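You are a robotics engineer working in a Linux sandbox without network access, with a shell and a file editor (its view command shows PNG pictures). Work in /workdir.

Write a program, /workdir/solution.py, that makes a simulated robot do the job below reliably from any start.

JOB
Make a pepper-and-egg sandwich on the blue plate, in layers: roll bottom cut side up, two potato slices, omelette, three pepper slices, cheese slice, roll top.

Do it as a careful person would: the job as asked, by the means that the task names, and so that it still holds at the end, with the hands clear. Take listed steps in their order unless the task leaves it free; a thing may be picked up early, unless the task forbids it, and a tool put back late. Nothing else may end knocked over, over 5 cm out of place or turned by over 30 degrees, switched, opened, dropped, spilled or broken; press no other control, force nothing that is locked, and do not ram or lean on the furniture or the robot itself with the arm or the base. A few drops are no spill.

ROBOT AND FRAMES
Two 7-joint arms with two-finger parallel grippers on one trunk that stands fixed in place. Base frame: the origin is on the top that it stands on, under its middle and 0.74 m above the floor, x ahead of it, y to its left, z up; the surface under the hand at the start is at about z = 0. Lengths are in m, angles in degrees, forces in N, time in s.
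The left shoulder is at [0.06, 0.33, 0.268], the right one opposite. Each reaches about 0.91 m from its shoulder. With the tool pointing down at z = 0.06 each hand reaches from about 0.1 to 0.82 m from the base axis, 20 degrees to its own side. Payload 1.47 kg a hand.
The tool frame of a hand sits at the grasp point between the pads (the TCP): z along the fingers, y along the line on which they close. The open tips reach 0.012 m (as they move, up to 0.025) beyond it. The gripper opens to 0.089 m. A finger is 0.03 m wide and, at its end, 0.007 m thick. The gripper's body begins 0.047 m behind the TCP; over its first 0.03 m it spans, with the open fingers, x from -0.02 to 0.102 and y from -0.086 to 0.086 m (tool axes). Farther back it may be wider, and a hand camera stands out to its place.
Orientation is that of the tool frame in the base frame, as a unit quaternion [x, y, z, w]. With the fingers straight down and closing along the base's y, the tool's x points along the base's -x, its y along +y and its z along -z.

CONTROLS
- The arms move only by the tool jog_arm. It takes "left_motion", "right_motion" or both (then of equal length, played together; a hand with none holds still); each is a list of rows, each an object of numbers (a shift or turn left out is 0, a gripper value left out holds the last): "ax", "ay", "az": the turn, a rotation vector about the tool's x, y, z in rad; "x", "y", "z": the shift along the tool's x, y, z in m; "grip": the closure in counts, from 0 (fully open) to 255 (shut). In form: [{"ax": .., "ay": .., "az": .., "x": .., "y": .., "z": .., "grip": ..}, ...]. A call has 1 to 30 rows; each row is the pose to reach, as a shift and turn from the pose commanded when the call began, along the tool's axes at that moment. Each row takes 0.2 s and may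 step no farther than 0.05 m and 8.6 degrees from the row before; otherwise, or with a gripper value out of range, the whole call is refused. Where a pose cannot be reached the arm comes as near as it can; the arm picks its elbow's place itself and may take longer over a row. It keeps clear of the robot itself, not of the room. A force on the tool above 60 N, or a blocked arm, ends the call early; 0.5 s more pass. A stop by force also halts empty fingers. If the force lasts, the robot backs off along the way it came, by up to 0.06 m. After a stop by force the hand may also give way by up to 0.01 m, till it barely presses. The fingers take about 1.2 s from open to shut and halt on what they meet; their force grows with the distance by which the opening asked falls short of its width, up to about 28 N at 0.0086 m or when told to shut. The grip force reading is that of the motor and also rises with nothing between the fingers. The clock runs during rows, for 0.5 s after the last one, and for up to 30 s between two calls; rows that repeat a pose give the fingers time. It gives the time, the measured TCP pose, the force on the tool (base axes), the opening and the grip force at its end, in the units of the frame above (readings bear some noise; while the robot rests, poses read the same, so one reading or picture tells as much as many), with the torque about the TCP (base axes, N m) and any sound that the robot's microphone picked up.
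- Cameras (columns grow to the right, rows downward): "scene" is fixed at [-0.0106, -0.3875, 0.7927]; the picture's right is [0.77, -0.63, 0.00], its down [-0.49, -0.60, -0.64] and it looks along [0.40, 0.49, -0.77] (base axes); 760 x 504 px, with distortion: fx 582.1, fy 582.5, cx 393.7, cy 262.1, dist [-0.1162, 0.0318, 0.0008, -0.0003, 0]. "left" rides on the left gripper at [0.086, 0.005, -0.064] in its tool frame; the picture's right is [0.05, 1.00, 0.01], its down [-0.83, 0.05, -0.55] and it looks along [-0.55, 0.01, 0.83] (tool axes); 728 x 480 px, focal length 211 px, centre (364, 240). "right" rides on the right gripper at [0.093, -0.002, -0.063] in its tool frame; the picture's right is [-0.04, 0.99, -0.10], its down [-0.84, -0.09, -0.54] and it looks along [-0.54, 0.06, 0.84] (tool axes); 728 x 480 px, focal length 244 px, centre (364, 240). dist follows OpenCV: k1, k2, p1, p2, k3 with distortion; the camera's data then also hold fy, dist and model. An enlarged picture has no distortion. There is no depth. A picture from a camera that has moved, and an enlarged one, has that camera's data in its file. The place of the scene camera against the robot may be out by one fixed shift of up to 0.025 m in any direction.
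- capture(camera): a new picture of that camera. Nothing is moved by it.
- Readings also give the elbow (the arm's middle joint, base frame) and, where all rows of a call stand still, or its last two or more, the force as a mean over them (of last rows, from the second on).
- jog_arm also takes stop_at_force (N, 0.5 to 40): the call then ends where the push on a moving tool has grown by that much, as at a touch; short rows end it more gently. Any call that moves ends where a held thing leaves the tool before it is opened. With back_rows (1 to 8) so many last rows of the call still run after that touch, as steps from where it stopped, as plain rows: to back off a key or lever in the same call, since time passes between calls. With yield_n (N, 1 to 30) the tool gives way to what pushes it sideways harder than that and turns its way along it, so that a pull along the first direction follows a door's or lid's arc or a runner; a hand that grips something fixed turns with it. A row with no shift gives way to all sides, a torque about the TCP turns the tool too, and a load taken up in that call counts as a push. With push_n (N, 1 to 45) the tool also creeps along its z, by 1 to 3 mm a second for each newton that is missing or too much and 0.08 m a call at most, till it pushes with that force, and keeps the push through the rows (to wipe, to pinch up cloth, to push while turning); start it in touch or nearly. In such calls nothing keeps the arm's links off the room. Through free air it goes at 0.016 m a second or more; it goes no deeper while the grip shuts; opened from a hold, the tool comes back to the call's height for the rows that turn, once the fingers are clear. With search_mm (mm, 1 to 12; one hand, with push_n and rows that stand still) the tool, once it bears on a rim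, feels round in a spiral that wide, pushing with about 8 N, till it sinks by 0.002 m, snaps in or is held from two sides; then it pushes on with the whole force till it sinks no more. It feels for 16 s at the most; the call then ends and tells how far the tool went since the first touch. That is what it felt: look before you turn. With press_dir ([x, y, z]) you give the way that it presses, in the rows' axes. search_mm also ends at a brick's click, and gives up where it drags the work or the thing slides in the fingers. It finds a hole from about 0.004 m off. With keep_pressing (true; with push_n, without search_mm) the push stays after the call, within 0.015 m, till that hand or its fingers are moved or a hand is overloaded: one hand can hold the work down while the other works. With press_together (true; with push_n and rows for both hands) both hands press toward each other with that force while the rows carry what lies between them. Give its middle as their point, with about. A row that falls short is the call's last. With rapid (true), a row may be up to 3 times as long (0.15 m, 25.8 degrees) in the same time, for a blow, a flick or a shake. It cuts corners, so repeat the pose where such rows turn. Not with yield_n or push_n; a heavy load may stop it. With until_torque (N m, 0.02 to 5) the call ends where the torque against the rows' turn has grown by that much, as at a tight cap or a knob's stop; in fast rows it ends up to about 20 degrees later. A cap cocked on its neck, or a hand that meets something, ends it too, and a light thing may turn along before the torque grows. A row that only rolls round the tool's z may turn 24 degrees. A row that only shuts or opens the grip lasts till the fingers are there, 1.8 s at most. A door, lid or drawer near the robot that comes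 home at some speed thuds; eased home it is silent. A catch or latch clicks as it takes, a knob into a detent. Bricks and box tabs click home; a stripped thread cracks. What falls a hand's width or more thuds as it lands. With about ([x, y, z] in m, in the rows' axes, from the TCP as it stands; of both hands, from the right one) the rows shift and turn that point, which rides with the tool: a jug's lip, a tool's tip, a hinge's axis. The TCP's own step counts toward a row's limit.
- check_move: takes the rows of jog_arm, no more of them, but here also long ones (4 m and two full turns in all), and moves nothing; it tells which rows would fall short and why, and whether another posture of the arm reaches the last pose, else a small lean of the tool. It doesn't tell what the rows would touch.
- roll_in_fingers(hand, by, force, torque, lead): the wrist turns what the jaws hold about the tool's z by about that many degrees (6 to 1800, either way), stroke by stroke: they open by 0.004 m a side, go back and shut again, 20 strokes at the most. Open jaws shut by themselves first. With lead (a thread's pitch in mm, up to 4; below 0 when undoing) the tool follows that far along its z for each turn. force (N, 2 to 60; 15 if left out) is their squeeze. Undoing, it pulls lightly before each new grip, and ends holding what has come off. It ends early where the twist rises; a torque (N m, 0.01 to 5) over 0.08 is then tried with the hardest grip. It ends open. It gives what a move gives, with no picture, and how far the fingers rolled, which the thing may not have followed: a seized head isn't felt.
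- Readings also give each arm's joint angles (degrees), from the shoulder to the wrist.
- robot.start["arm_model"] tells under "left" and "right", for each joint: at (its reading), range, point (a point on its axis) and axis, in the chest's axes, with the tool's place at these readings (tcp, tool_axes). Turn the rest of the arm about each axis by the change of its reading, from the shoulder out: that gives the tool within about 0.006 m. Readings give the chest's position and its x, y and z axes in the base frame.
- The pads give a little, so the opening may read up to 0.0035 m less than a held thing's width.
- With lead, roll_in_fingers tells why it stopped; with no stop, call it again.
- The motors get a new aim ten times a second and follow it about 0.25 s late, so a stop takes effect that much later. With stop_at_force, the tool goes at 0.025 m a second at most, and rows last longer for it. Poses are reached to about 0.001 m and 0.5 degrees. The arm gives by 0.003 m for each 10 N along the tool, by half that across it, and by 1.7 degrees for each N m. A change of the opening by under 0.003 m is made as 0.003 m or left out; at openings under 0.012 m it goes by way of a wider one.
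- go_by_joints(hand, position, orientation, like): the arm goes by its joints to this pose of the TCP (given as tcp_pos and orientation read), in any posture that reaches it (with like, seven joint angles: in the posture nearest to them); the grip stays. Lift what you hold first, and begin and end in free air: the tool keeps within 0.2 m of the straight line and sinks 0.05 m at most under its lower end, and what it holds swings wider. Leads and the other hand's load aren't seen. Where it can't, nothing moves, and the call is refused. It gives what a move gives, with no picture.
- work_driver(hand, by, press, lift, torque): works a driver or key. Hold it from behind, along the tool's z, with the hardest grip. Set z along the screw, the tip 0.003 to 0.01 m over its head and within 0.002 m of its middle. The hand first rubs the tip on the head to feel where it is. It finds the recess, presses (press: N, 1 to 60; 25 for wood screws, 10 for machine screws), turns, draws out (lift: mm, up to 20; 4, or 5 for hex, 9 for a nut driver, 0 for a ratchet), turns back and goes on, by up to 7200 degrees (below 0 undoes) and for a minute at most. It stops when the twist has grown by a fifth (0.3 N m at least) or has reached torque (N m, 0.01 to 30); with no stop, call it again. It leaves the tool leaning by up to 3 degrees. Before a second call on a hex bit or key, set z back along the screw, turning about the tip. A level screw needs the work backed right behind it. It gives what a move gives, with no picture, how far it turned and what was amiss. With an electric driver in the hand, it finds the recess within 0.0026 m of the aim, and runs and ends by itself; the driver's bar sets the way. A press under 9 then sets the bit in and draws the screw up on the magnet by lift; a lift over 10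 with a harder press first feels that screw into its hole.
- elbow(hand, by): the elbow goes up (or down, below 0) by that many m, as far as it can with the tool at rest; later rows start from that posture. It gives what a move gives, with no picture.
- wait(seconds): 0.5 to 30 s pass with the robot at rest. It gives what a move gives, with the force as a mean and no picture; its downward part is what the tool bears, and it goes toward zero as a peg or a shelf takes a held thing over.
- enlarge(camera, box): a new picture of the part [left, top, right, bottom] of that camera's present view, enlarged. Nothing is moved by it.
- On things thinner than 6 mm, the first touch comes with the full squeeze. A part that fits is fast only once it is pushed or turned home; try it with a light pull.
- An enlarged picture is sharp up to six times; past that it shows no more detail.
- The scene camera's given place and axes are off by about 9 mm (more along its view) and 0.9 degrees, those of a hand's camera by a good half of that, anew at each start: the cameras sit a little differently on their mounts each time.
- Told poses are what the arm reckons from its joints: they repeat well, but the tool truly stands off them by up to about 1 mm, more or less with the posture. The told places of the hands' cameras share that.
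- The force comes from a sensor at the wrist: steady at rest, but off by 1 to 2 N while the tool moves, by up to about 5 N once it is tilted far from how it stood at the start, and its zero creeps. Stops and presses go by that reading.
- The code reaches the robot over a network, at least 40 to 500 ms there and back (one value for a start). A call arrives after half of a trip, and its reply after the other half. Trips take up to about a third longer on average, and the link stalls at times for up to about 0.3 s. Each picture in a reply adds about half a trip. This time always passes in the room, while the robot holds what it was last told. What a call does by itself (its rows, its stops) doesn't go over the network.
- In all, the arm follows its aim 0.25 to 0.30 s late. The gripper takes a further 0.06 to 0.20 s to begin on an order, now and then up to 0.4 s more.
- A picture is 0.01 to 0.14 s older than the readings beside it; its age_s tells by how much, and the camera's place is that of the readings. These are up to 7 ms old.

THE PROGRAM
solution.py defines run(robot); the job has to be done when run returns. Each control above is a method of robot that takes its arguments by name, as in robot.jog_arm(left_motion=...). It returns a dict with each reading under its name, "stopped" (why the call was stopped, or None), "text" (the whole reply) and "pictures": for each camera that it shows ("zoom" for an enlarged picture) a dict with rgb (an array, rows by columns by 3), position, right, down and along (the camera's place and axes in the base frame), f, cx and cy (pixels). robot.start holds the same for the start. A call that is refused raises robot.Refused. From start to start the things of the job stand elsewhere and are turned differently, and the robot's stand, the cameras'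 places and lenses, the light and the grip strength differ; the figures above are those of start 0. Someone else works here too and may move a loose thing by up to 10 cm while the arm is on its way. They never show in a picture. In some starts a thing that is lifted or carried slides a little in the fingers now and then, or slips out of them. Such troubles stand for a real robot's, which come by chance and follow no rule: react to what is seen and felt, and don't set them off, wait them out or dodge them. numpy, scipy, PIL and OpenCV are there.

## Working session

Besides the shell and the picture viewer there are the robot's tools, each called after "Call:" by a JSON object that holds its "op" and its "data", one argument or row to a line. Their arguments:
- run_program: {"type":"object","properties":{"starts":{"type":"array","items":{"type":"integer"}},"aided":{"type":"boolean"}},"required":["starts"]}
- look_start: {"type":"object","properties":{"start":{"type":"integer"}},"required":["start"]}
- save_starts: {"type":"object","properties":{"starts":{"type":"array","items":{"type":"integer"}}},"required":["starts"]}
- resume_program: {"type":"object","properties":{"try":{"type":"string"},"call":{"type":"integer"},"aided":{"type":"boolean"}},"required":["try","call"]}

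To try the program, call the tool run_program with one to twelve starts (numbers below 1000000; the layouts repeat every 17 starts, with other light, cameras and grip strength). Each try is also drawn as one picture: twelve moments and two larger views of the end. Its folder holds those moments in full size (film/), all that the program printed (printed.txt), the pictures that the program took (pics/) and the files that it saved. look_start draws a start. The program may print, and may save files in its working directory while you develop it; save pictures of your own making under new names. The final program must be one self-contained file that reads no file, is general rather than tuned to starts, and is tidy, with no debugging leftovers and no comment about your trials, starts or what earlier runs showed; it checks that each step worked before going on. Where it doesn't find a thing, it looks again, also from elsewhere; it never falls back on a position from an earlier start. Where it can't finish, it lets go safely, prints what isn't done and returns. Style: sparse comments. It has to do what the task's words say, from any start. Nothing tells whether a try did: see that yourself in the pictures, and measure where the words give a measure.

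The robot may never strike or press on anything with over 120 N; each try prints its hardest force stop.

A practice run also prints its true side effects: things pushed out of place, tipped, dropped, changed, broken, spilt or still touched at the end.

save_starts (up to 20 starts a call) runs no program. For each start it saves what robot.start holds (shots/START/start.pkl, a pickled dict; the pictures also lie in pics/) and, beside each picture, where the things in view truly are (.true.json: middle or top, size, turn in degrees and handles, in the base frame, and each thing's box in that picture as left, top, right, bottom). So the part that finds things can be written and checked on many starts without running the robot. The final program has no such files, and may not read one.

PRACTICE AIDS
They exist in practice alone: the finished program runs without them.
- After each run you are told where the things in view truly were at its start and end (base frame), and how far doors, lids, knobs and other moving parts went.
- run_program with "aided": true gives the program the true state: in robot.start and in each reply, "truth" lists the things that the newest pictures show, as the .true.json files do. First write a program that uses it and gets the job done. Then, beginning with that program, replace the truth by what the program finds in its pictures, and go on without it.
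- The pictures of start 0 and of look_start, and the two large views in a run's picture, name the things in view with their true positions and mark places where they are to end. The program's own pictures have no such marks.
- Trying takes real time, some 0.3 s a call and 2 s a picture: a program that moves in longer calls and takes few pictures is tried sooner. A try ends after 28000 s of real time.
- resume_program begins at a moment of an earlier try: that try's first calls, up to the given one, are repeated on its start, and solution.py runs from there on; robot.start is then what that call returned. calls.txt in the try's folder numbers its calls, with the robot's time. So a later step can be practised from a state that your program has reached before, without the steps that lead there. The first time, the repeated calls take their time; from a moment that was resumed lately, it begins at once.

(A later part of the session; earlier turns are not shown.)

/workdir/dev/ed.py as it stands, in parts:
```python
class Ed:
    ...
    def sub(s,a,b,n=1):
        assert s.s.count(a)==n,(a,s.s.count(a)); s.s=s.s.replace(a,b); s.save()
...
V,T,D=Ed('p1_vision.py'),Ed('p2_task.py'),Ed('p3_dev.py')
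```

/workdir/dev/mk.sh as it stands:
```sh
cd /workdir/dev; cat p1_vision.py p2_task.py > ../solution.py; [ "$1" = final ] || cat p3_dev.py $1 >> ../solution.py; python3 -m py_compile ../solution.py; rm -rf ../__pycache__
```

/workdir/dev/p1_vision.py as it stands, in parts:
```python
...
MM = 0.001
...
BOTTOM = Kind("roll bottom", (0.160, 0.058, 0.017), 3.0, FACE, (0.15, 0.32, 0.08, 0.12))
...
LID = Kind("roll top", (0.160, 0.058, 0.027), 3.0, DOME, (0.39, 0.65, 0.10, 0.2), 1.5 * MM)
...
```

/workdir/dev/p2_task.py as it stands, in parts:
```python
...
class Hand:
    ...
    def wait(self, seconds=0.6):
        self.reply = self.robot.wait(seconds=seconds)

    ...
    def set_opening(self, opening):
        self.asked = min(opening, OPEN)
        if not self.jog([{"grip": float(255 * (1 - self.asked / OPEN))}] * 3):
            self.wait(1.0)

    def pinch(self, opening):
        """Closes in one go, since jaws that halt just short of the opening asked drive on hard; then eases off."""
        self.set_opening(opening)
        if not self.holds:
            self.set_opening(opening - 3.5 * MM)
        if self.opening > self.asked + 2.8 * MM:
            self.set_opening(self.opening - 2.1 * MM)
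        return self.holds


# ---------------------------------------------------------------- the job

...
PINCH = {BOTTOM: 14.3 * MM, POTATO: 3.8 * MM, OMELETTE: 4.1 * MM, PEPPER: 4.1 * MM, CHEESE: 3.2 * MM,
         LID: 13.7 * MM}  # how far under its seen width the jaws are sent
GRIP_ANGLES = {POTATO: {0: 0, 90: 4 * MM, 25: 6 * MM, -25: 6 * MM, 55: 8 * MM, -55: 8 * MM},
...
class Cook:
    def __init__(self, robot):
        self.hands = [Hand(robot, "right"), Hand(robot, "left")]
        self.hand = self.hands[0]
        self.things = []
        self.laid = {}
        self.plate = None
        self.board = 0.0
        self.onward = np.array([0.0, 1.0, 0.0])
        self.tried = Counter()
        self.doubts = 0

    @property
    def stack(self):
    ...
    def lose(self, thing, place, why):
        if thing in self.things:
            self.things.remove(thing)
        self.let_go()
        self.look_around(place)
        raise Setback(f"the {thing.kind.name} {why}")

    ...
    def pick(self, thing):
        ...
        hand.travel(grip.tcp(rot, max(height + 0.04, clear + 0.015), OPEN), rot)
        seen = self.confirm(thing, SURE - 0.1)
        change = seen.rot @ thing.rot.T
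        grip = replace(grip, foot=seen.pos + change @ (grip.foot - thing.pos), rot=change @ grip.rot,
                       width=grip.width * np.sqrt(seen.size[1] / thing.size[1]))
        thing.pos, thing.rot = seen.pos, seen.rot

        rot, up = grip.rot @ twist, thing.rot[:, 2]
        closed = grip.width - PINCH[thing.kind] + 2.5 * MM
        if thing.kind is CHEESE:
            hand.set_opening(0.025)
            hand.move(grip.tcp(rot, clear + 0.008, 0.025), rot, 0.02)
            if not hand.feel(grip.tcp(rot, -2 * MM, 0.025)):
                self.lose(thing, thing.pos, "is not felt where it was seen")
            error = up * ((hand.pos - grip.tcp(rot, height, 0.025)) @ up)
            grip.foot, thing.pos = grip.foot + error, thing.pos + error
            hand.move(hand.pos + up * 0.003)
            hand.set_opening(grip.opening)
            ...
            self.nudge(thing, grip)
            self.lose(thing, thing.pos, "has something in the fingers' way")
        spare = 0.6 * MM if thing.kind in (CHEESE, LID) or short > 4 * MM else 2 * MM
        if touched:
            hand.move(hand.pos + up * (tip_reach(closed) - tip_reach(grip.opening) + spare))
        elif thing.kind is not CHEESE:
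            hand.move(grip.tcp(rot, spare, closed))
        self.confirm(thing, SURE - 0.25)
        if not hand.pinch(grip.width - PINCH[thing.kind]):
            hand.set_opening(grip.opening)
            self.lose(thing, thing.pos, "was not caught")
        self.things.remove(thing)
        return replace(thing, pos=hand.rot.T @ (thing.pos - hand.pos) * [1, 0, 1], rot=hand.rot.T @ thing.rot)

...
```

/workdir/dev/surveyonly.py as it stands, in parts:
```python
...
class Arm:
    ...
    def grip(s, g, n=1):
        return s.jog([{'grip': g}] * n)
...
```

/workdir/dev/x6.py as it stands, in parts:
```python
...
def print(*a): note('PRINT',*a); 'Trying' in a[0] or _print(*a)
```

```bash
cd /workdir; cat > solution.py <<'E'
def run(robot):
    s=robot.start
    r=robot.wait(seconds=0.6)
    print({k:r[k] for k in r if k.startswith('left_') and k[5:] in('tcp_pos','force','torque','gripper_width','gripper_force')}, r.get('stopped'))
E
for n in 008 009 010 011 012 013 014 015 016 017 019 020 021; do for d in runs/${n}_*; do echo "== $d"; wc -l < $d/solution.py; [ $(wc -l < $d/solution.py) -lt 40 ] && cat $d/solution.py; head -c 900 $d/printed.txt; done; done
```

```text
== runs/008_start10
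7
def run(robot):
    def show(tag,r): print(tag,r['time'],r['right_gripper_width'],r['right_gripper_force'],r['right_force'],r['right_tcp_pos'][2],(r['stopped'] or '')[:60])
    show('start',robot.start)
    def so(w,n=3):
        r=robot.jog_arm(right_motion=[{'grip':255*(1-w/88.7)}]*n); show(w,r)
        if r['stopped']: show('wait',robot.wait(seconds=0.8))
    for w in (17.4,21.1,16.1,19.8,14.8,18.5,13.5): so(w)
start 303.9 0.0335 0.0 [0.0, -0.2, 0.4] 0.0331 
17.4 305.9 0.0221 1.2 [-0.1, -0.2, 0.1] 0.0329 stopped in row 3 (right hand): the held thing left the tool;
wait 307.2 0.0177 0.1 [-0.1, -0.5, 0.0] 0.0329 
21.1 308.4 0.0216 0.0 [-0.1, -0.4, 0.2] 0.0329 
16.1 309.9 0.0164 0.0 [0.0, -0.3, 0.2] 0.0328 
19.8 311.1 0.0195 0.0 [-0.1, -0.2, 0.2] 0.0328 
14.8 312.5 0.0148 1.3 [0.0, -0.3, 0.2] 0.0328 
18.5 313.7 0.0187 0.0 [-0.1, -0.3, 0.2] 0.0327 
13.5 316.0 0.0133 0.0 [-0.2, -0.4, 0.2] 0.0327 stopped in row 3 (right hand): the held thing left the tool;
wait 317.4 0.0133 0.1 [-0.1, -0.3, 0.2] 0.0327 
== runs/009_start10
10
def run(robot):
    def show(tag,r): print(tag,r['time'],r['right_gripper_width'],r['right_gripper_force'],r['right_force'][2],(r['stopped'] or '')[:60], r.get('sound',''))
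    def so(w,n=3,q=False):
        r=robot.jog_arm(right_motion=[{'grip':255*(1-w/88.7)}]*n)
        if not q or r['stopped']: show(w,r)
        if r['stopped']: print(r['text']); show('wait',robot.wait(seconds=0.8))
    for k in range(3):
        so(24.5,q=True); so(21); so(17.4); so(33.5,q=True)
    for k in range(8):
        so(17.4); so(33.5,q=True)
21 306.7 0.0208 0.1 0.3  
17.4 307.9 0.0151 21.9 0.3  
21 311.9 0.0208 0.1 0.2  
17.4 313.2 0.0177 0.0 0.1  
21 317.6 0.0208 0.0 -0.2  
17.4 318.9 0.0177 0.2 -0.1  
17.4 322.3 0.0177 0.0 -0.1  
17.4 325.5 0.0177 0.1 -0.1  
17.4 328.6 0.0177 0.1 0.0  
17.4 331.8 0.0177 0.0 -0.1  
17.4 335.0 0.0177 0.1 0.0  
17.4 338.3 0.0177 0.0 -0.1  
17.4 341.5 0.0177 0.0 -0.1  
17.4 344.8 0.0177 0.0 0.1  
== runs/010_start10
13
def run(robot):
    def show(tag,r): print(tag,r['time'],r['right_gripper_width'],r['right_gripper_force'],r['right_force'][2],r['right_tcp_pos'][2],(r['stopped'] or '')[:60])
    def so(w,n=3,q=False):
        r=robot.jog_arm(right_motion=[{'grip':255*(1-w/88.7)}]*n)
        if not q or r['stopped']: show(w,r)
        if r['stopped']: show('wait',robot.wait(seconds=0.8))
        return r
    robot.jog_arm(right_motion=[{'z':-0.003}]*2)
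    for k in range(8):
        for j in range(2):
            r=so(17.4); so(33.5,q=True)
        if r['right_gripper_force']<1: break
        robot.jog_arm(right_motion=[{'z':0.0005}]*2)
17.4 306.5 0.0179 1.3 0.2 0.0362 
17.4 309.7 0.0179 1.8 0.3 0.0362 
17.4 314.0 0.0179 0.7 0.1 0.0361 
17.4 317.2 0.0179 1.8 0.2 0.0361 
17.4 321.8 0.0265 0.4 0.2 0.0348 stopped in row 3 (right hand): the held thing left the tool;
wait 323.2 0.0172 0.1 0.2 0.0347 
17.4 326.4 0.0172 0.0 0.2 0.0347 
== runs/011_start10
10
def run(robot):
    def show(tag,r): print(tag,r['time'],r['right_gripper_width'],r['right_gripper_force'],r['right_force'][2],r['right_tcp_pos'][2],(r['stopped'] or '')[:60])
    def so(w,n=3,q=False):
        r=robot.jog_arm(right_motion=[{'grip':255*(1-w/88.7)}]*n)
        if not q or r['stopped']: show(w,r)
        if r['stopped']: print(r['text'][:400]); show('wait',robot.wait(seconds=0.8))
        return r
    for w in (15.5,15.5,15.5,16,16,16.5,16.5,17,17,17.4,17.4):
        r=so(w); so(33.5,q=True)
        if r['stopped']: break
15.5 305.5 0.0177 4.3 0.2 0.033 
15.5 308.7 0.0177 5.0 0.2 0.0329 
15.5 311.9 0.0177 5.6 0.3 0.0329 
16 315.2 0.0179 3.8 0.4 0.0328 
16 318.9 0.0177 4.9 0.3 0.0328 
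16.5 322.2 0.0177 3.4 0.3 0.0328 
16.5 325.4 0.0179 3.3 0.2 0.0327 
17 329.3 0.0177 0.9 0.3 0.0334 stopped in row 3 (right hand): the held thing left the tool;
time: 329.3
left_tcp_pos: [0.3288, 0.5399, 0.2684]
left_orientation: [0.82, -0.573, -0.001, 0.0]
left_force: [0.4, -0.5, 0.1]
left_mean force: [0.4, -0.63, -0.18]
left_torque: [0.07, 0.06, 0.0]
left_gripper_width: 0.0889
left_gripper_force: 0.1
left_joint angles: [-21.8, -27.3, -13.5, 135.4, -6.6, 71.4, -101.7]
left_elbow: [-0.027, 0.308, 0.552]
right_tcp_pos: [0.3876, -0.2199, 0.0334]
right_orien
wait 330.6 0.0169 0.1 0.2 0.0335 
== runs/012_start10
10
def run(robot):
    def so(w,n=3,q=False):
        r=robot.jog_arm(right_motion=[{'grip':255*(1-w/88.7)}]*n)
        if not q or r['stopped']: print(f"{w}:{r['right_gripper_width']*1000:.1f}/{r['right_gripper_force']}",'STOP' if r['stopped'] else '',end=' ')
        return r
    for w in (15.5,15.0,14.5,15.0,15.5,16.0,15.5): so(w)
    print()
    for w in (14.5,13.8,13.1,12.4,11.7,11,10.3,9.6,8.9):
        so(25,q=True); r=so(w); so(25,q=True); r=so(15.5); print()
        if r['right_gripper_force']<1: break
15.5:17.7/4.3  15.0:17.7/7.5  14.5:17.7/7.0  15.0:17.7/7.1  15.5:17.7/6.1  16.0:17.7/4.2  15.5:17.7/5.0  
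14.5:17.7/7.7  15.5:17.7/4.2  
13.8:16.9/9.2  15.5:17.2/4.7  
13.1:16.9/9.2  15.5:17.2/3.6  
12.4:16.4/9.7  15.5:17.2/2.3  
11.7:15.1/11.9  15.5:16.4/1.1  
11:14.8/12.4  15.5:16.1/1.5  
10.3:14.3/13.0  15.5:16.1/0.0  
== runs/013_start10
10
def run(robot):
    def so(w,n=3,q=False):
        r=robot.jog_arm(left_motion=[{'grip':255*(1-w/88.7)}]*n)
        if not q or r['stopped']: print(f"{w}:{r['left_gripper_width']*1000:.1f}/{r['left_gripper_force']}",'STOP' if r['stopped'] else '',end=' ')
        return r
    print(robot.start['time'],robot.start['left_gripper_width'])
    for w in (52,51,50,49,48,47,46,45,44,43):
        r=so(w); r=so(w,6); so(66,q=True); print()
    for w in (50,49,48,47,46,45,44,43,42,41,40): so(w)
    so(66); so(49)
99.9 0.0741
52:52.5/1.4  52:52.8/1.1  
51:52.0/1.6  51:52.0/1.3  
50:50.7/1.8  50:50.7/1.4  
49:49.7/2.2  49:49.9/2.2  
48:48.9/0.0  48:51.5/8.6 STOP 
47:48.1/1.9  47:48.1/1.6  
46:46.8/2.6  46:46.8/2.3  
45:46.0/2.5  45:46.0/2.4  
44:45.2/2.8  44:45.2/3.5  
43:44.7/3.6  43:44.7/3.9  
50:50.7/0.9  49:52.0/8.8 STOP 48:48.1/1.4  47:48.1/2.1  46:50.4/7.1 STOP 45:45.5/1.6  44:45.5/2.4  43:49.9/8.6 STOP 42:43.7/3.6  41:42.9/4.9  40:42.9/4.6  66:66.0/0.0  49:49.7/0.6  == runs/014_start10
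18
import cv2,numpy as np
def run(robot):
    ims=[]
    def so(w,n=3,q=False):
        r=robot.jog_arm(left_motion=[{'grip':255*(1-w/88.7)}]*n)
        if not q or r['stopped']: print(f"{w}:{r['left_gripper_width']*1000:.1f}/{r['left_gripper_force']}",'STOP' if r['stopped'] else '',end=' ')
        return r
    def cap(tag):
        r=robot.capture(camera='left'); im=r['pictures']['left']['rgb'][100:400,214:514].copy(); cv2.putText(im,tag,(5,290),0,.7,(255,255,255),2); ims.append(im)
        return [t for t in r['truth'] if t['name']=='roll bottom']
    print(cap('start'))
    for w in (52,51,50,49,48,47,46,45,44,43):
        r=so(w); r=so(w,6)
        if w in(52,49,43): cap(f'at {w}')
        so(66,q=True)
        if w not in (52,50): t=cap(f'after {w}')
    print(t)
    cv2.imwrite('m.png',np.vstack([np.hstack(ims[i:i+4]) for i in (0,4,8)])[...,::-1])
[{'name': 'roll bottom', 'centre': [0.49, 0.315, 0.011], 'size': [0.16, 0.058, 0.017], 'yaw': 37.0, 'tilt': 15, 'foot_top_z': [-0.015, 0.036]}]
52:52.5/1.0  52:52.8/1.0  51:52.0/1.8  51:51.5/1.2  50:51.2/1.7  50:51.2/1.5  49:49.9/2.3  49:49.9/1.6  48:48.9/2.6  48:49.1/2.7  47:48.4/3.4  47:48.4/3.4  46:47.6/4.6  46:48.1/3.8  45:47.6/3.7  45:47.6/4.6  44:46.3/4.8  44:46.3/4.9  43:45.2/5.3  43:45.2/5.4  [{'name': 'roll bottom', 'centre': [0.492, 0.317, 0.01], 'size': [0.16, 0.058, 0.017], 'yaw': 36.0, 'tilt': 14, 'foot_top_z': [-0.015, 0.035]}]
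== runs/015_start14
876
{'name': 'black griddle', 'centre': [0.322, -0.243, 0.01], 'size': [0.251, 0.265, 0.013], 'yaw': 97.0, 'tilt': 0, 'foot_top_z': [0.004, 0.017]}
the right hand does not reach [ 0.216 -0.306  0.06 ]
[-1.  -0.1  0. ]
[ 1.   0.1 -0. ] -23.9:7.3 -20.9:7.5 -18.6:7.2 -16.9:7.2 -14.7:8.6 -13.4:8.4 -11.4:8.5 -9.0:14.9 -4.3:16.1 2.6:16.3 4.5:16.2 8.1:8.4 8.6:8.4
[ 0.1 -1.  -0. ] -23.7:7.4 -21.1:7.4 -18.9:7.4 -16.9:8.6 -15.0:8.8 -13.0:8.6 -11.7:12.1 -8.7:16.3 -5.2:16.8 2.3:16.4 4.5:16.6 6.7:15.6 8.8:8.5
== runs/016_start0
873
[ 39.2   1.8  17.5 127.1  -0.9  51.1 -47.8] [0.3102 0.0481 0.159 ] [-0.26  0.97 -0.  ] [-5.0, -30.0, -27.2, 134.8, -14.0, 73.0, -94.6]
[[-0.01 -0.98 -0.17]
 [ 1.   -0.01 -0.01]
 [ 0.01 -0.17  0.98]]
tilt 0 0.17 2.3 right hand would fall short: row 1 (row 1: the arm would meet the other arm; short by 0.041 m and 30.0 degrees; no clear posture reaches the last pose from here; it does with the tool turned by [21.0, 22.0, 4.0] degrees about the base axes)
tilt 0 0.09 2.3 right hand would fall short: row 1 (row 1: the arm would meet the other arm; short by 0.025 m and 18.0 degrees; no clear posture reaches the last pose from here; it does with the tool turned by [-11.0, 10.0, -2.0] degrees about the base axes)
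tilt 0 0.03 2.1 right hand would fall short: row 1 (row 1: the arm would meet the other arm; short by 0.027 m and 17.0 degrees; no clear posture reaches the last pose from here; it does== runs/017_start0
881
left [ -5.  -30.  -27.2 134.8 -14.   73.  -94.6]
tilt 0 0:---- 10:++++ 20:++++ 30:++++
tilt 180 0:---- 10:-+++ 20:++++ 30:++++
flat 0 0:++++ 10:++++ 20:++++ 30:++++
flat 180 0:++++ 10:++++ 20:++++ 30:++++
{'stopped': None, 'every row is in reach': '', 'pictures': {}}
left [-15.4 -28.  -18.9 135.1  -9.3  71.9 -99. ]
tilt 0 0:---- 10:---+ 20:++++ 30:++++
tilt 180 0:---- 10:---+ 20:-+++ 30:--++
flat 0 0:--++ 10:++++ 20:++++ 30:++++
flat 180 0:---+ 10:++++ 20:++++ 30:++++
left [-48.6 -20.7 -16.6 124.7  -5.9  75.4 -92.6]
tilt 0 0:---- 10:--++ 20:++++ 30:++++
tilt 180 0:---- 10:--++ 20:--++ 30:--++
flat 0 0:---- 10:--++ 20:++++ 30:++++
flat 180 0:---- 10:--++ 20:--++ 30:--++
left [ -21.4  -11.7    8.4  117.6    1.5   74.1 -103.8]
tilt 0 0:---- 10:---+ 20:-+++ 30:++++
tilt 180 0:---- 10:---+ 20:--++ 30:--++
flat 0 0:---- 10:++++ 20:++++ 30:++++
flat 180 0:---- 10:-+++ 20:++++ 30:++++
== runs/019_start10
13
import cv2,numpy as np,pickle
def run(robot):
    out=[]
    def so(w,n=3,**k):
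        return robot.jog_arm(left_motion=[{'grip':255*(1-w/88.7),**k}]*n)
    cal=[]
    for i,w in enumerate((52.6,52.6,52,51,50)):
        r=so(w,1,x=0.0003*(-1)**i); print(w,r['time'],r['left_gripper_width'],r['left_gripper_force'],r['stopped'])
        ims=[robot.capture(camera='left')['pictures']['left']['rgb'][300:312,214:514] for _ in range(14)]
        r=robot.wait(seconds=0.5); print('   ',r['time'],r['left_gripper_width'],r['left_gripper_force'])
        so(72)
        out.append(np.vstack(ims))
    cv2.imwrite('m.png',cv2.resize(np.hstack(out)[...,::-1],None,fx=1,fy=2))
52.6 403.4 0.0585 1.6 stopped in row 1 (left hand): the held thing left the tool; the commanded pose is now the measured one
    406.3 0.0528 0.7
52.6 409.2 0.0533 1.2 None
    412.2 0.0541 2.7
52 415.1 0.0525 1.1 None
    417.9 0.052 0.6
51 420.8 0.0515 1.4 None
    423.6 0.0515 0.9
50 427.2 0.0507 1.1 None
    430.0 0.0507 0.6
== runs/020_start10
6
def run(robot):
    def so(w,n=3,q=False):
        r=robot.jog_arm(left_motion=[{'grip':255*(1-w/88.7)}]*n)
        if not q or r['stopped']: print(f"{w}:{r['left_gripper_width']*1000:.1f}/{r['left_gripper_force']}",'STOP' if r['stopped'] else '',end=' ')
        return r
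    so(37); so(37,10); so(70); so(44); so(70)
37:40.0/7.0  37:40.0/6.7  70:70.5/0.0  44:44.7/4.0  70:70.5/0.1  == runs/021_start0
6
def run(robot):
    def so(w,n=3,q=False):
        r=robot.jog_arm(left_motion=[{'grip':255*(1-w/88.7)}]*n)
        if not q or r['stopped']: print(f"{w}:{r['left_gripper_width']*1000:.1f}/{r['left_gripper_force']}",'STOP' if r['stopped'] else '',end=' ')
        return r
    so(42); so(42,20); so(70); so(49.6); so(70)
42:47.7/12.9  42:47.7/12.7  70:69.8/0.1  49.6:52.1/5.4  70:70.4/0.1  
```

Call:
{"op": "resume_program", "data": {
  "try": "035_start73421",
  "call": 249
}}

```text
start 73421: the program ran to its end; ended at 459 s after 1 calls; force stops 0; side effects: the hand isn't clear of sub roll top; picture: runs/039_start73421/film.png
truly, at the start (base frame, m): roll bottom middle [0.471, 0.027, 0.011], turned -93.0 degrees; potato slice middle [0.421, -0.306, 0.012], turned 12.0 degrees; potato slice middle [0.504, -0.287, 0.012], turned -14.0 degrees; omelette middle [0.327, -0.256, 0.014], turned -88.0 degrees; roasted pepper slice middle [0.369, -0.179, 0.011], turned -43.0 degrees; roasted pepper slice middle [0.432, -0.179, 0.011], turned -68.0 degrees; roasted pepper slice middle [0.475, -0.165, 0.011], turned 138.0 degrees; cheese slice middle [0.232, 0.188, 0.027], turned 111.0 degrees; roll top middle [0.316, 0.263, 0.016], turned -35.0 degrees; blue oval plate middle [0.34, -0.004, 0.011], turned -79.0 degrees; black griddle middle [0.397, -0.254, 0.009], turned 101.0 degrees; cheddar block middle [0.228, 0.187, 0.013], turned -84.0 degrees; beech cutting board middle [0.38, -0.036, -0.003], turned -82.0 degrees
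truly, at the end (base frame, m): roll bottom middle [0.34, -0.004, 0.016], turned -79.0 degrees; potato slice middle [0.346, -0.042, 0.029], turned -78.0 degrees; omelette middle [0.341, -0.005, 0.042], turned -80.0 degrees; roasted pepper slice middle [0.346, -0.04, 0.054], turned 11.0 degrees; roasted pepper slice middle [0.341, -0.003, 0.054], turned 11.0 degrees; roasted pepper slice middle [0.334, 0.032, 0.054], turned -170.0 degrees; cheese slice middle [0.34, -0.004, 0.061], turned 100.0 degrees; roll top middle [0.316, 0.263, 0.016], turned -35.0 degrees; blue oval plate middle [0.34, -0.004, 0.011], turned -79.0 degrees; cheddar block middle [0.228, 0.187, 0.013], turned -84.0 degrees; napkin middle [0.196, -0.581, 0.008], its own corners [[0.242, -0.548, -0.009], [0.296, -0.619, -0.009], [0.199, -0.649, -0.009], [0.104, -0.463, -0.009]], 33% lying open; beech cutting board middle [0.38, -0.036, -0.003], turned -82.0 degrees; black griddle middle [0.397, -0.254, 0.009], turned 101.0 degrees
{'left_tcp_pos': [0.3158, 0.2619, 0.0266], 'left_force': [0.4, -0.1, 0.5], 'left_torque': [0.01, 0.05, 0.01], 'left_gripper_width': 0.0719, 'left_gripper_force': 0.1} None
```

```bash
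cd /workdir; cat > dev/probe.py <<'E'
def run(robot):
    def so(w,n=3,q=False):
        r=robot.jog_arm(**{H+'_motion':[{'grip':255*(1-w/88.7)}]*n})
        if not q or r['stopped']: print(f"{w}:{r[H+'_gripper_width']*1000:.1f}/{r[H+'_gripper_force']}",'STOP' if r['stopped'] else '',end=' ')
    for w in W:
        so(w); r=robot.wait(seconds=T); print(f"({r[H+'_gripper_width']*1000:.1f}/{r[H+'_gripper_force']})",end=' '); so(72,q=True)
E
(echo "H='left'; T=10; W=(42.5,42.5,42,42,41.5,41.5)"; cat dev/probe.py) > solution.py
```

```text
(no output)
```

Call:
{"op": "resume_program", "data": {
  "try": "035_start73421",
  "call": 249
}}

```text
start 73421: the program ran to its end; ended at 544 s after 18 calls; force stops 0; side effects: the hand isn't clear of sub roll top; picture: runs/040_start73421/film.png
truly, at the start (base frame, m): roll bottom middle [0.471, 0.027, 0.011], turned -93.0 degrees; potato slice middle [0.421, -0.306, 0.012], turned 12.0 degrees; potato slice middle [0.504, -0.287, 0.012], turned -14.0 degrees; omelette middle [0.327, -0.256, 0.014], turned -88.0 degrees; roasted pepper slice middle [0.369, -0.179, 0.011], turned -43.0 degrees; roasted pepper slice middle [0.432, -0.179, 0.011], turned -68.0 degrees; roasted pepper slice middle [0.475, -0.165, 0.011], turned 138.0 degrees; cheese slice middle [0.232, 0.188, 0.027], turned 111.0 degrees; roll top middle [0.316, 0.263, 0.016], turned -35.0 degrees; blue oval plate middle [0.34, -0.004, 0.011], turned -79.0 degrees; black griddle middle [0.397, -0.254, 0.009], turned 101.0 degrees; cheddar block middle [0.228, 0.187, 0.013], turned -84.0 degrees; beech cutting board middle [0.38, -0.036, -0.003], turned -82.0 degrees
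truly, at the end (base frame, m): roll bottom middle [0.34, -0.004, 0.016], turned -79.0 degrees; potato slice middle [0.346, -0.042, 0.029], turned -78.0 degrees; omelette middle [0.341, -0.005, 0.042], turned -80.0 degrees; roasted pepper slice middle [0.347, -0.04, 0.054], turned 11.0 degrees; roasted pepper slice middle [0.341, -0.003, 0.054], turned 13.0 degrees; roasted pepper slice middle [0.334, 0.032, 0.054], turned -171.0 degrees; cheese slice middle [0.344, -0.003, 0.061], turned 91.0 degrees; roll top middle [0.316, 0.262, 0.016], turned -35.0 degrees; blue oval plate middle [0.34, -0.004, 0.011], turned -79.0 degrees; cheddar block middle [0.228, 0.187, 0.013], turned -84.0 degrees; napkin middle [0.196, -0.581, 0.008], its own corners [[0.242, -0.548, -0.009], [0.296, -0.619, -0.009], [0.199, -0.649, -0.009], [0.104, -0.463, -0.009]], 33% lying open; beech cutting board middle [0.38, -0.036, -0.003], turned -82.0 degrees; black griddle middle [0.397, -0.254, 0.009], turned 101.0 degrees
42.5:44.1/5.0  (44.1/5.4) 42.5:44.4/3.6  (44.4/3.7) 42:44.1/4.2  (44.4/4.9) 42:44.1/4.3  (44.1/4.6) 41.5:43.5/4.5  (43.5/4.4) 41.5:43.2/4.7  (43.2/5.4)
```

```bash
cd /workdir; (echo "H='left'; T=3; W=(40.5,40,40,39.5,39.5)"; cat dev/probe.py) > solution.py
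```

```text
(no output)
```

Call:
{"op": "resume_program", "data": {
  "try": "035_start73421",
  "call": 249
}}

```text
start 73421: the program ran to its end; ended at 496 s after 15 calls; force stops 0; side effects: sub roll top broken; the hand isn't clear of sub roll top; picture: runs/041_start73421/film.png
truly, at the start (base frame, m): roll bottom middle [0.471, 0.027, 0.011], turned -93.0 degrees; potato slice middle [0.421, -0.306, 0.012], turned 12.0 degrees; potato slice middle [0.504, -0.287, 0.012], turned -14.0 degrees; omelette middle [0.327, -0.256, 0.014], turned -88.0 degrees; roasted pepper slice middle [0.369, -0.179, 0.011], turned -43.0 degrees; roasted pepper slice middle [0.432, -0.179, 0.011], turned -68.0 degrees; roasted pepper slice middle [0.475, -0.165, 0.011], turned 138.0 degrees; cheese slice middle [0.232, 0.188, 0.027], turned 111.0 degrees; roll top middle [0.316, 0.263, 0.016], turned -35.0 degrees; blue oval plate middle [0.34, -0.004, 0.011], turned -79.0 degrees; black griddle middle [0.397, -0.254, 0.009], turned 101.0 degrees; cheddar block middle [0.228, 0.187, 0.013], turned -84.0 degrees; beech cutting board middle [0.38, -0.036, -0.003], turned -82.0 degrees
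truly, at the end (base frame, m): roll bottom middle [0.34, -0.004, 0.016], turned -79.0 degrees; potato slice middle [0.346, -0.042, 0.029], turned -78.0 degrees; omelette middle [0.341, -0.004, 0.042], turned -80.0 degrees; roasted pepper slice middle [0.346, -0.04, 0.054], turned 11.0 degrees; roasted pepper slice middle [0.341, -0.003, 0.054], turned 12.0 degrees; roasted pepper slice middle [0.334, 0.032, 0.054], turned -170.0 degrees; cheese slice middle [0.342, -0.002, 0.061], turned 94.0 degrees; roll top middle [0.316, 0.263, 0.016], turned -35.0 degrees; blue oval plate middle [0.34, -0.004, 0.011], turned -79.0 degrees; cheddar block middle [0.228, 0.187, 0.013], turned -84.0 degrees; napkin middle [0.196, -0.581, 0.008], its own corners [[0.242, -0.548, -0.009], [0.296, -0.619, -0.009], [0.199, -0.649, -0.009], [0.104, -0.463, -0.009]], 33% lying open; beech cutting board middle [0.38, -0.036, -0.003], turned -82.0 degrees; black griddle middle [0.397, -0.254, 0.009], turned 101.0 degrees
40.5:42.0/5.2  (42.0/5.1) 40:42.0/5.4  (42.0/5.5) 40:42.0/5.9  (42.0/5.2) 39.5:41.5/5.1  (41.5/5.2) 39.5:41.5/5.2  (41.5/4.9)
```

```bash
cd /workdir/dev; cp p2_task.py p2_v33.txt; python3 - <<'E'
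from ed import *
T.sub('''        """Closes in one go, since jaws that halt just short of the opening asked drive on hard; then eases off."""
        self.set_opening(opening)
        if not self.holds:
            self.set_opening(opening - 3.5 * MM)
        if self.opening > self.asked + 2.8 * MM:
            self.set_opening(self.opening - 2.1 * MM)
        return self.holds
''','''        """Closes in one go, since jaws that halt just short of the opening asked drive on hard; then eases off.
        Returns how far short they halted."""
        self.set_opening(opening)
        if not self.holds:
            self.set_opening(opening - 3.5 * MM)
        short = self.opening - self.asked
        if short > 2.8 * MM:
            self.set_opening(self.opening - 2.1 * MM)
        return short
''')
T.sub("LID: 13.7 * MM}","LID: 14.8 * MM}")
T.sub('''        self.tried = Counter()
        self.doubts = 0

    @property''','''        self.pinches = dict(PINCH)
        self.tried = Counter()
        self.doubts = 0

    @property''')
T.sub('''        closed = grip.width - PINCH[thing.kind] + 2.5 * MM
''','''        asked = grip.width - self.pinches[thing.kind]
        closed = asked + 2.5 * MM
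''')
T.sub('''        if not hand.pinch(grip.width - PINCH[thing.kind]):
            hand.set_opening(grip.opening)
            self.lose(thing, thing.pos, "was not caught")
''','''        firmness = hand.pinch(asked)
        if not hand.holds:
            hand.set_opening(grip.opening)
            self.lose(thing, thing.pos, "was not caught")
        if thing.kind is BOTTOM:  # the top of a firm roll needs less of a pinch
            self.pinches[LID] = PINCH[LID] - np.interp(firmness, (2.5 * MM, 4.5 * MM), (0, 3 * MM))
''')
E
cat ed.py; diff p2_v33.txt p2_task.py | head -50
cat > x8.py <<'E'

PARTS=((BOTTOM,0),(LID,0))
_p=Hand.pinch
def pinch(self,opening):
    wide=self.asked; out=[]
    for d in (0,0.8,-0.8,0.8,-0.8,0.4,-0.4):
        self.set_opening(opening+d*MM); out.append(f'{self.asked*1000:.1f}>{self.opening*1000:.1f}:{self.squeeze}'); self.set_opening(wide)
    print(' '.join(out))
    return _p(self,opening)
Hand.pinch=pinch
E
bash mk.sh x8.py
```

```text
class Ed:
    def __init__(s,p): s.p='/workdir/dev/'+p; s.s=open(s.p).read()
    def sub(s,a,b,n=1):
        assert s.s.count(a)==n,(a,s.s.count(a)); s.s=s.s.replace(a,b); s.save()
    def cut(s,a,b,new=''):
        i=s.s.index(a); j=s.s.index(b,i) if b else len(s.s); s.s=s.s[:i]+new+s.s[j:]; s.save()
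    def save(s): open(s.p,'w').write(s.s)
V,T,D=Ed('p1_vision.py'),Ed('p2_task.py'),Ed('p3_dev.py')
198c198,199
<         """Closes in one go, since jaws that halt just short of the opening asked drive on hard; then eases off."""
---
>         """Closes in one go, since jaws that halt just short of the opening asked drive on hard; then eases off.
>         Returns how far short they halted."""
202c203,204
<         if self.opening > self.asked + 2.8 * MM:
---
>         short = self.opening - self.asked
>         if short > 2.8 * MM:
204c206
<         return self.holds
---
>         return short
220c222
<          LID: 13.7 * MM}  # how far under its seen width the jaws are sent
---
>          LID: 14.8 * MM}  # how far under its seen width the jaws are sent
256a259
>         self.pinches = dict(PINCH)
514c517,518
<         closed = grip.width - PINCH[thing.kind] + 2.5 * MM
---
>         asked = grip.width - self.pinches[thing.kind]
>         closed = asked + 2.5 * MM
539c543,544
<         if not hand.pinch(grip.width - PINCH[thing.kind]):
---
>         firmness = hand.pinch(asked)
>         if not hand.holds:
541a547,548
>         if thing.kind is BOTTOM:  # the top of a firm roll needs less of a pinch
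>             self.pinches[LID] = PINCH[LID] - np.interp(firmness, (2.5 * MM, 4.5 * MM), (0, 3 * MM))
```

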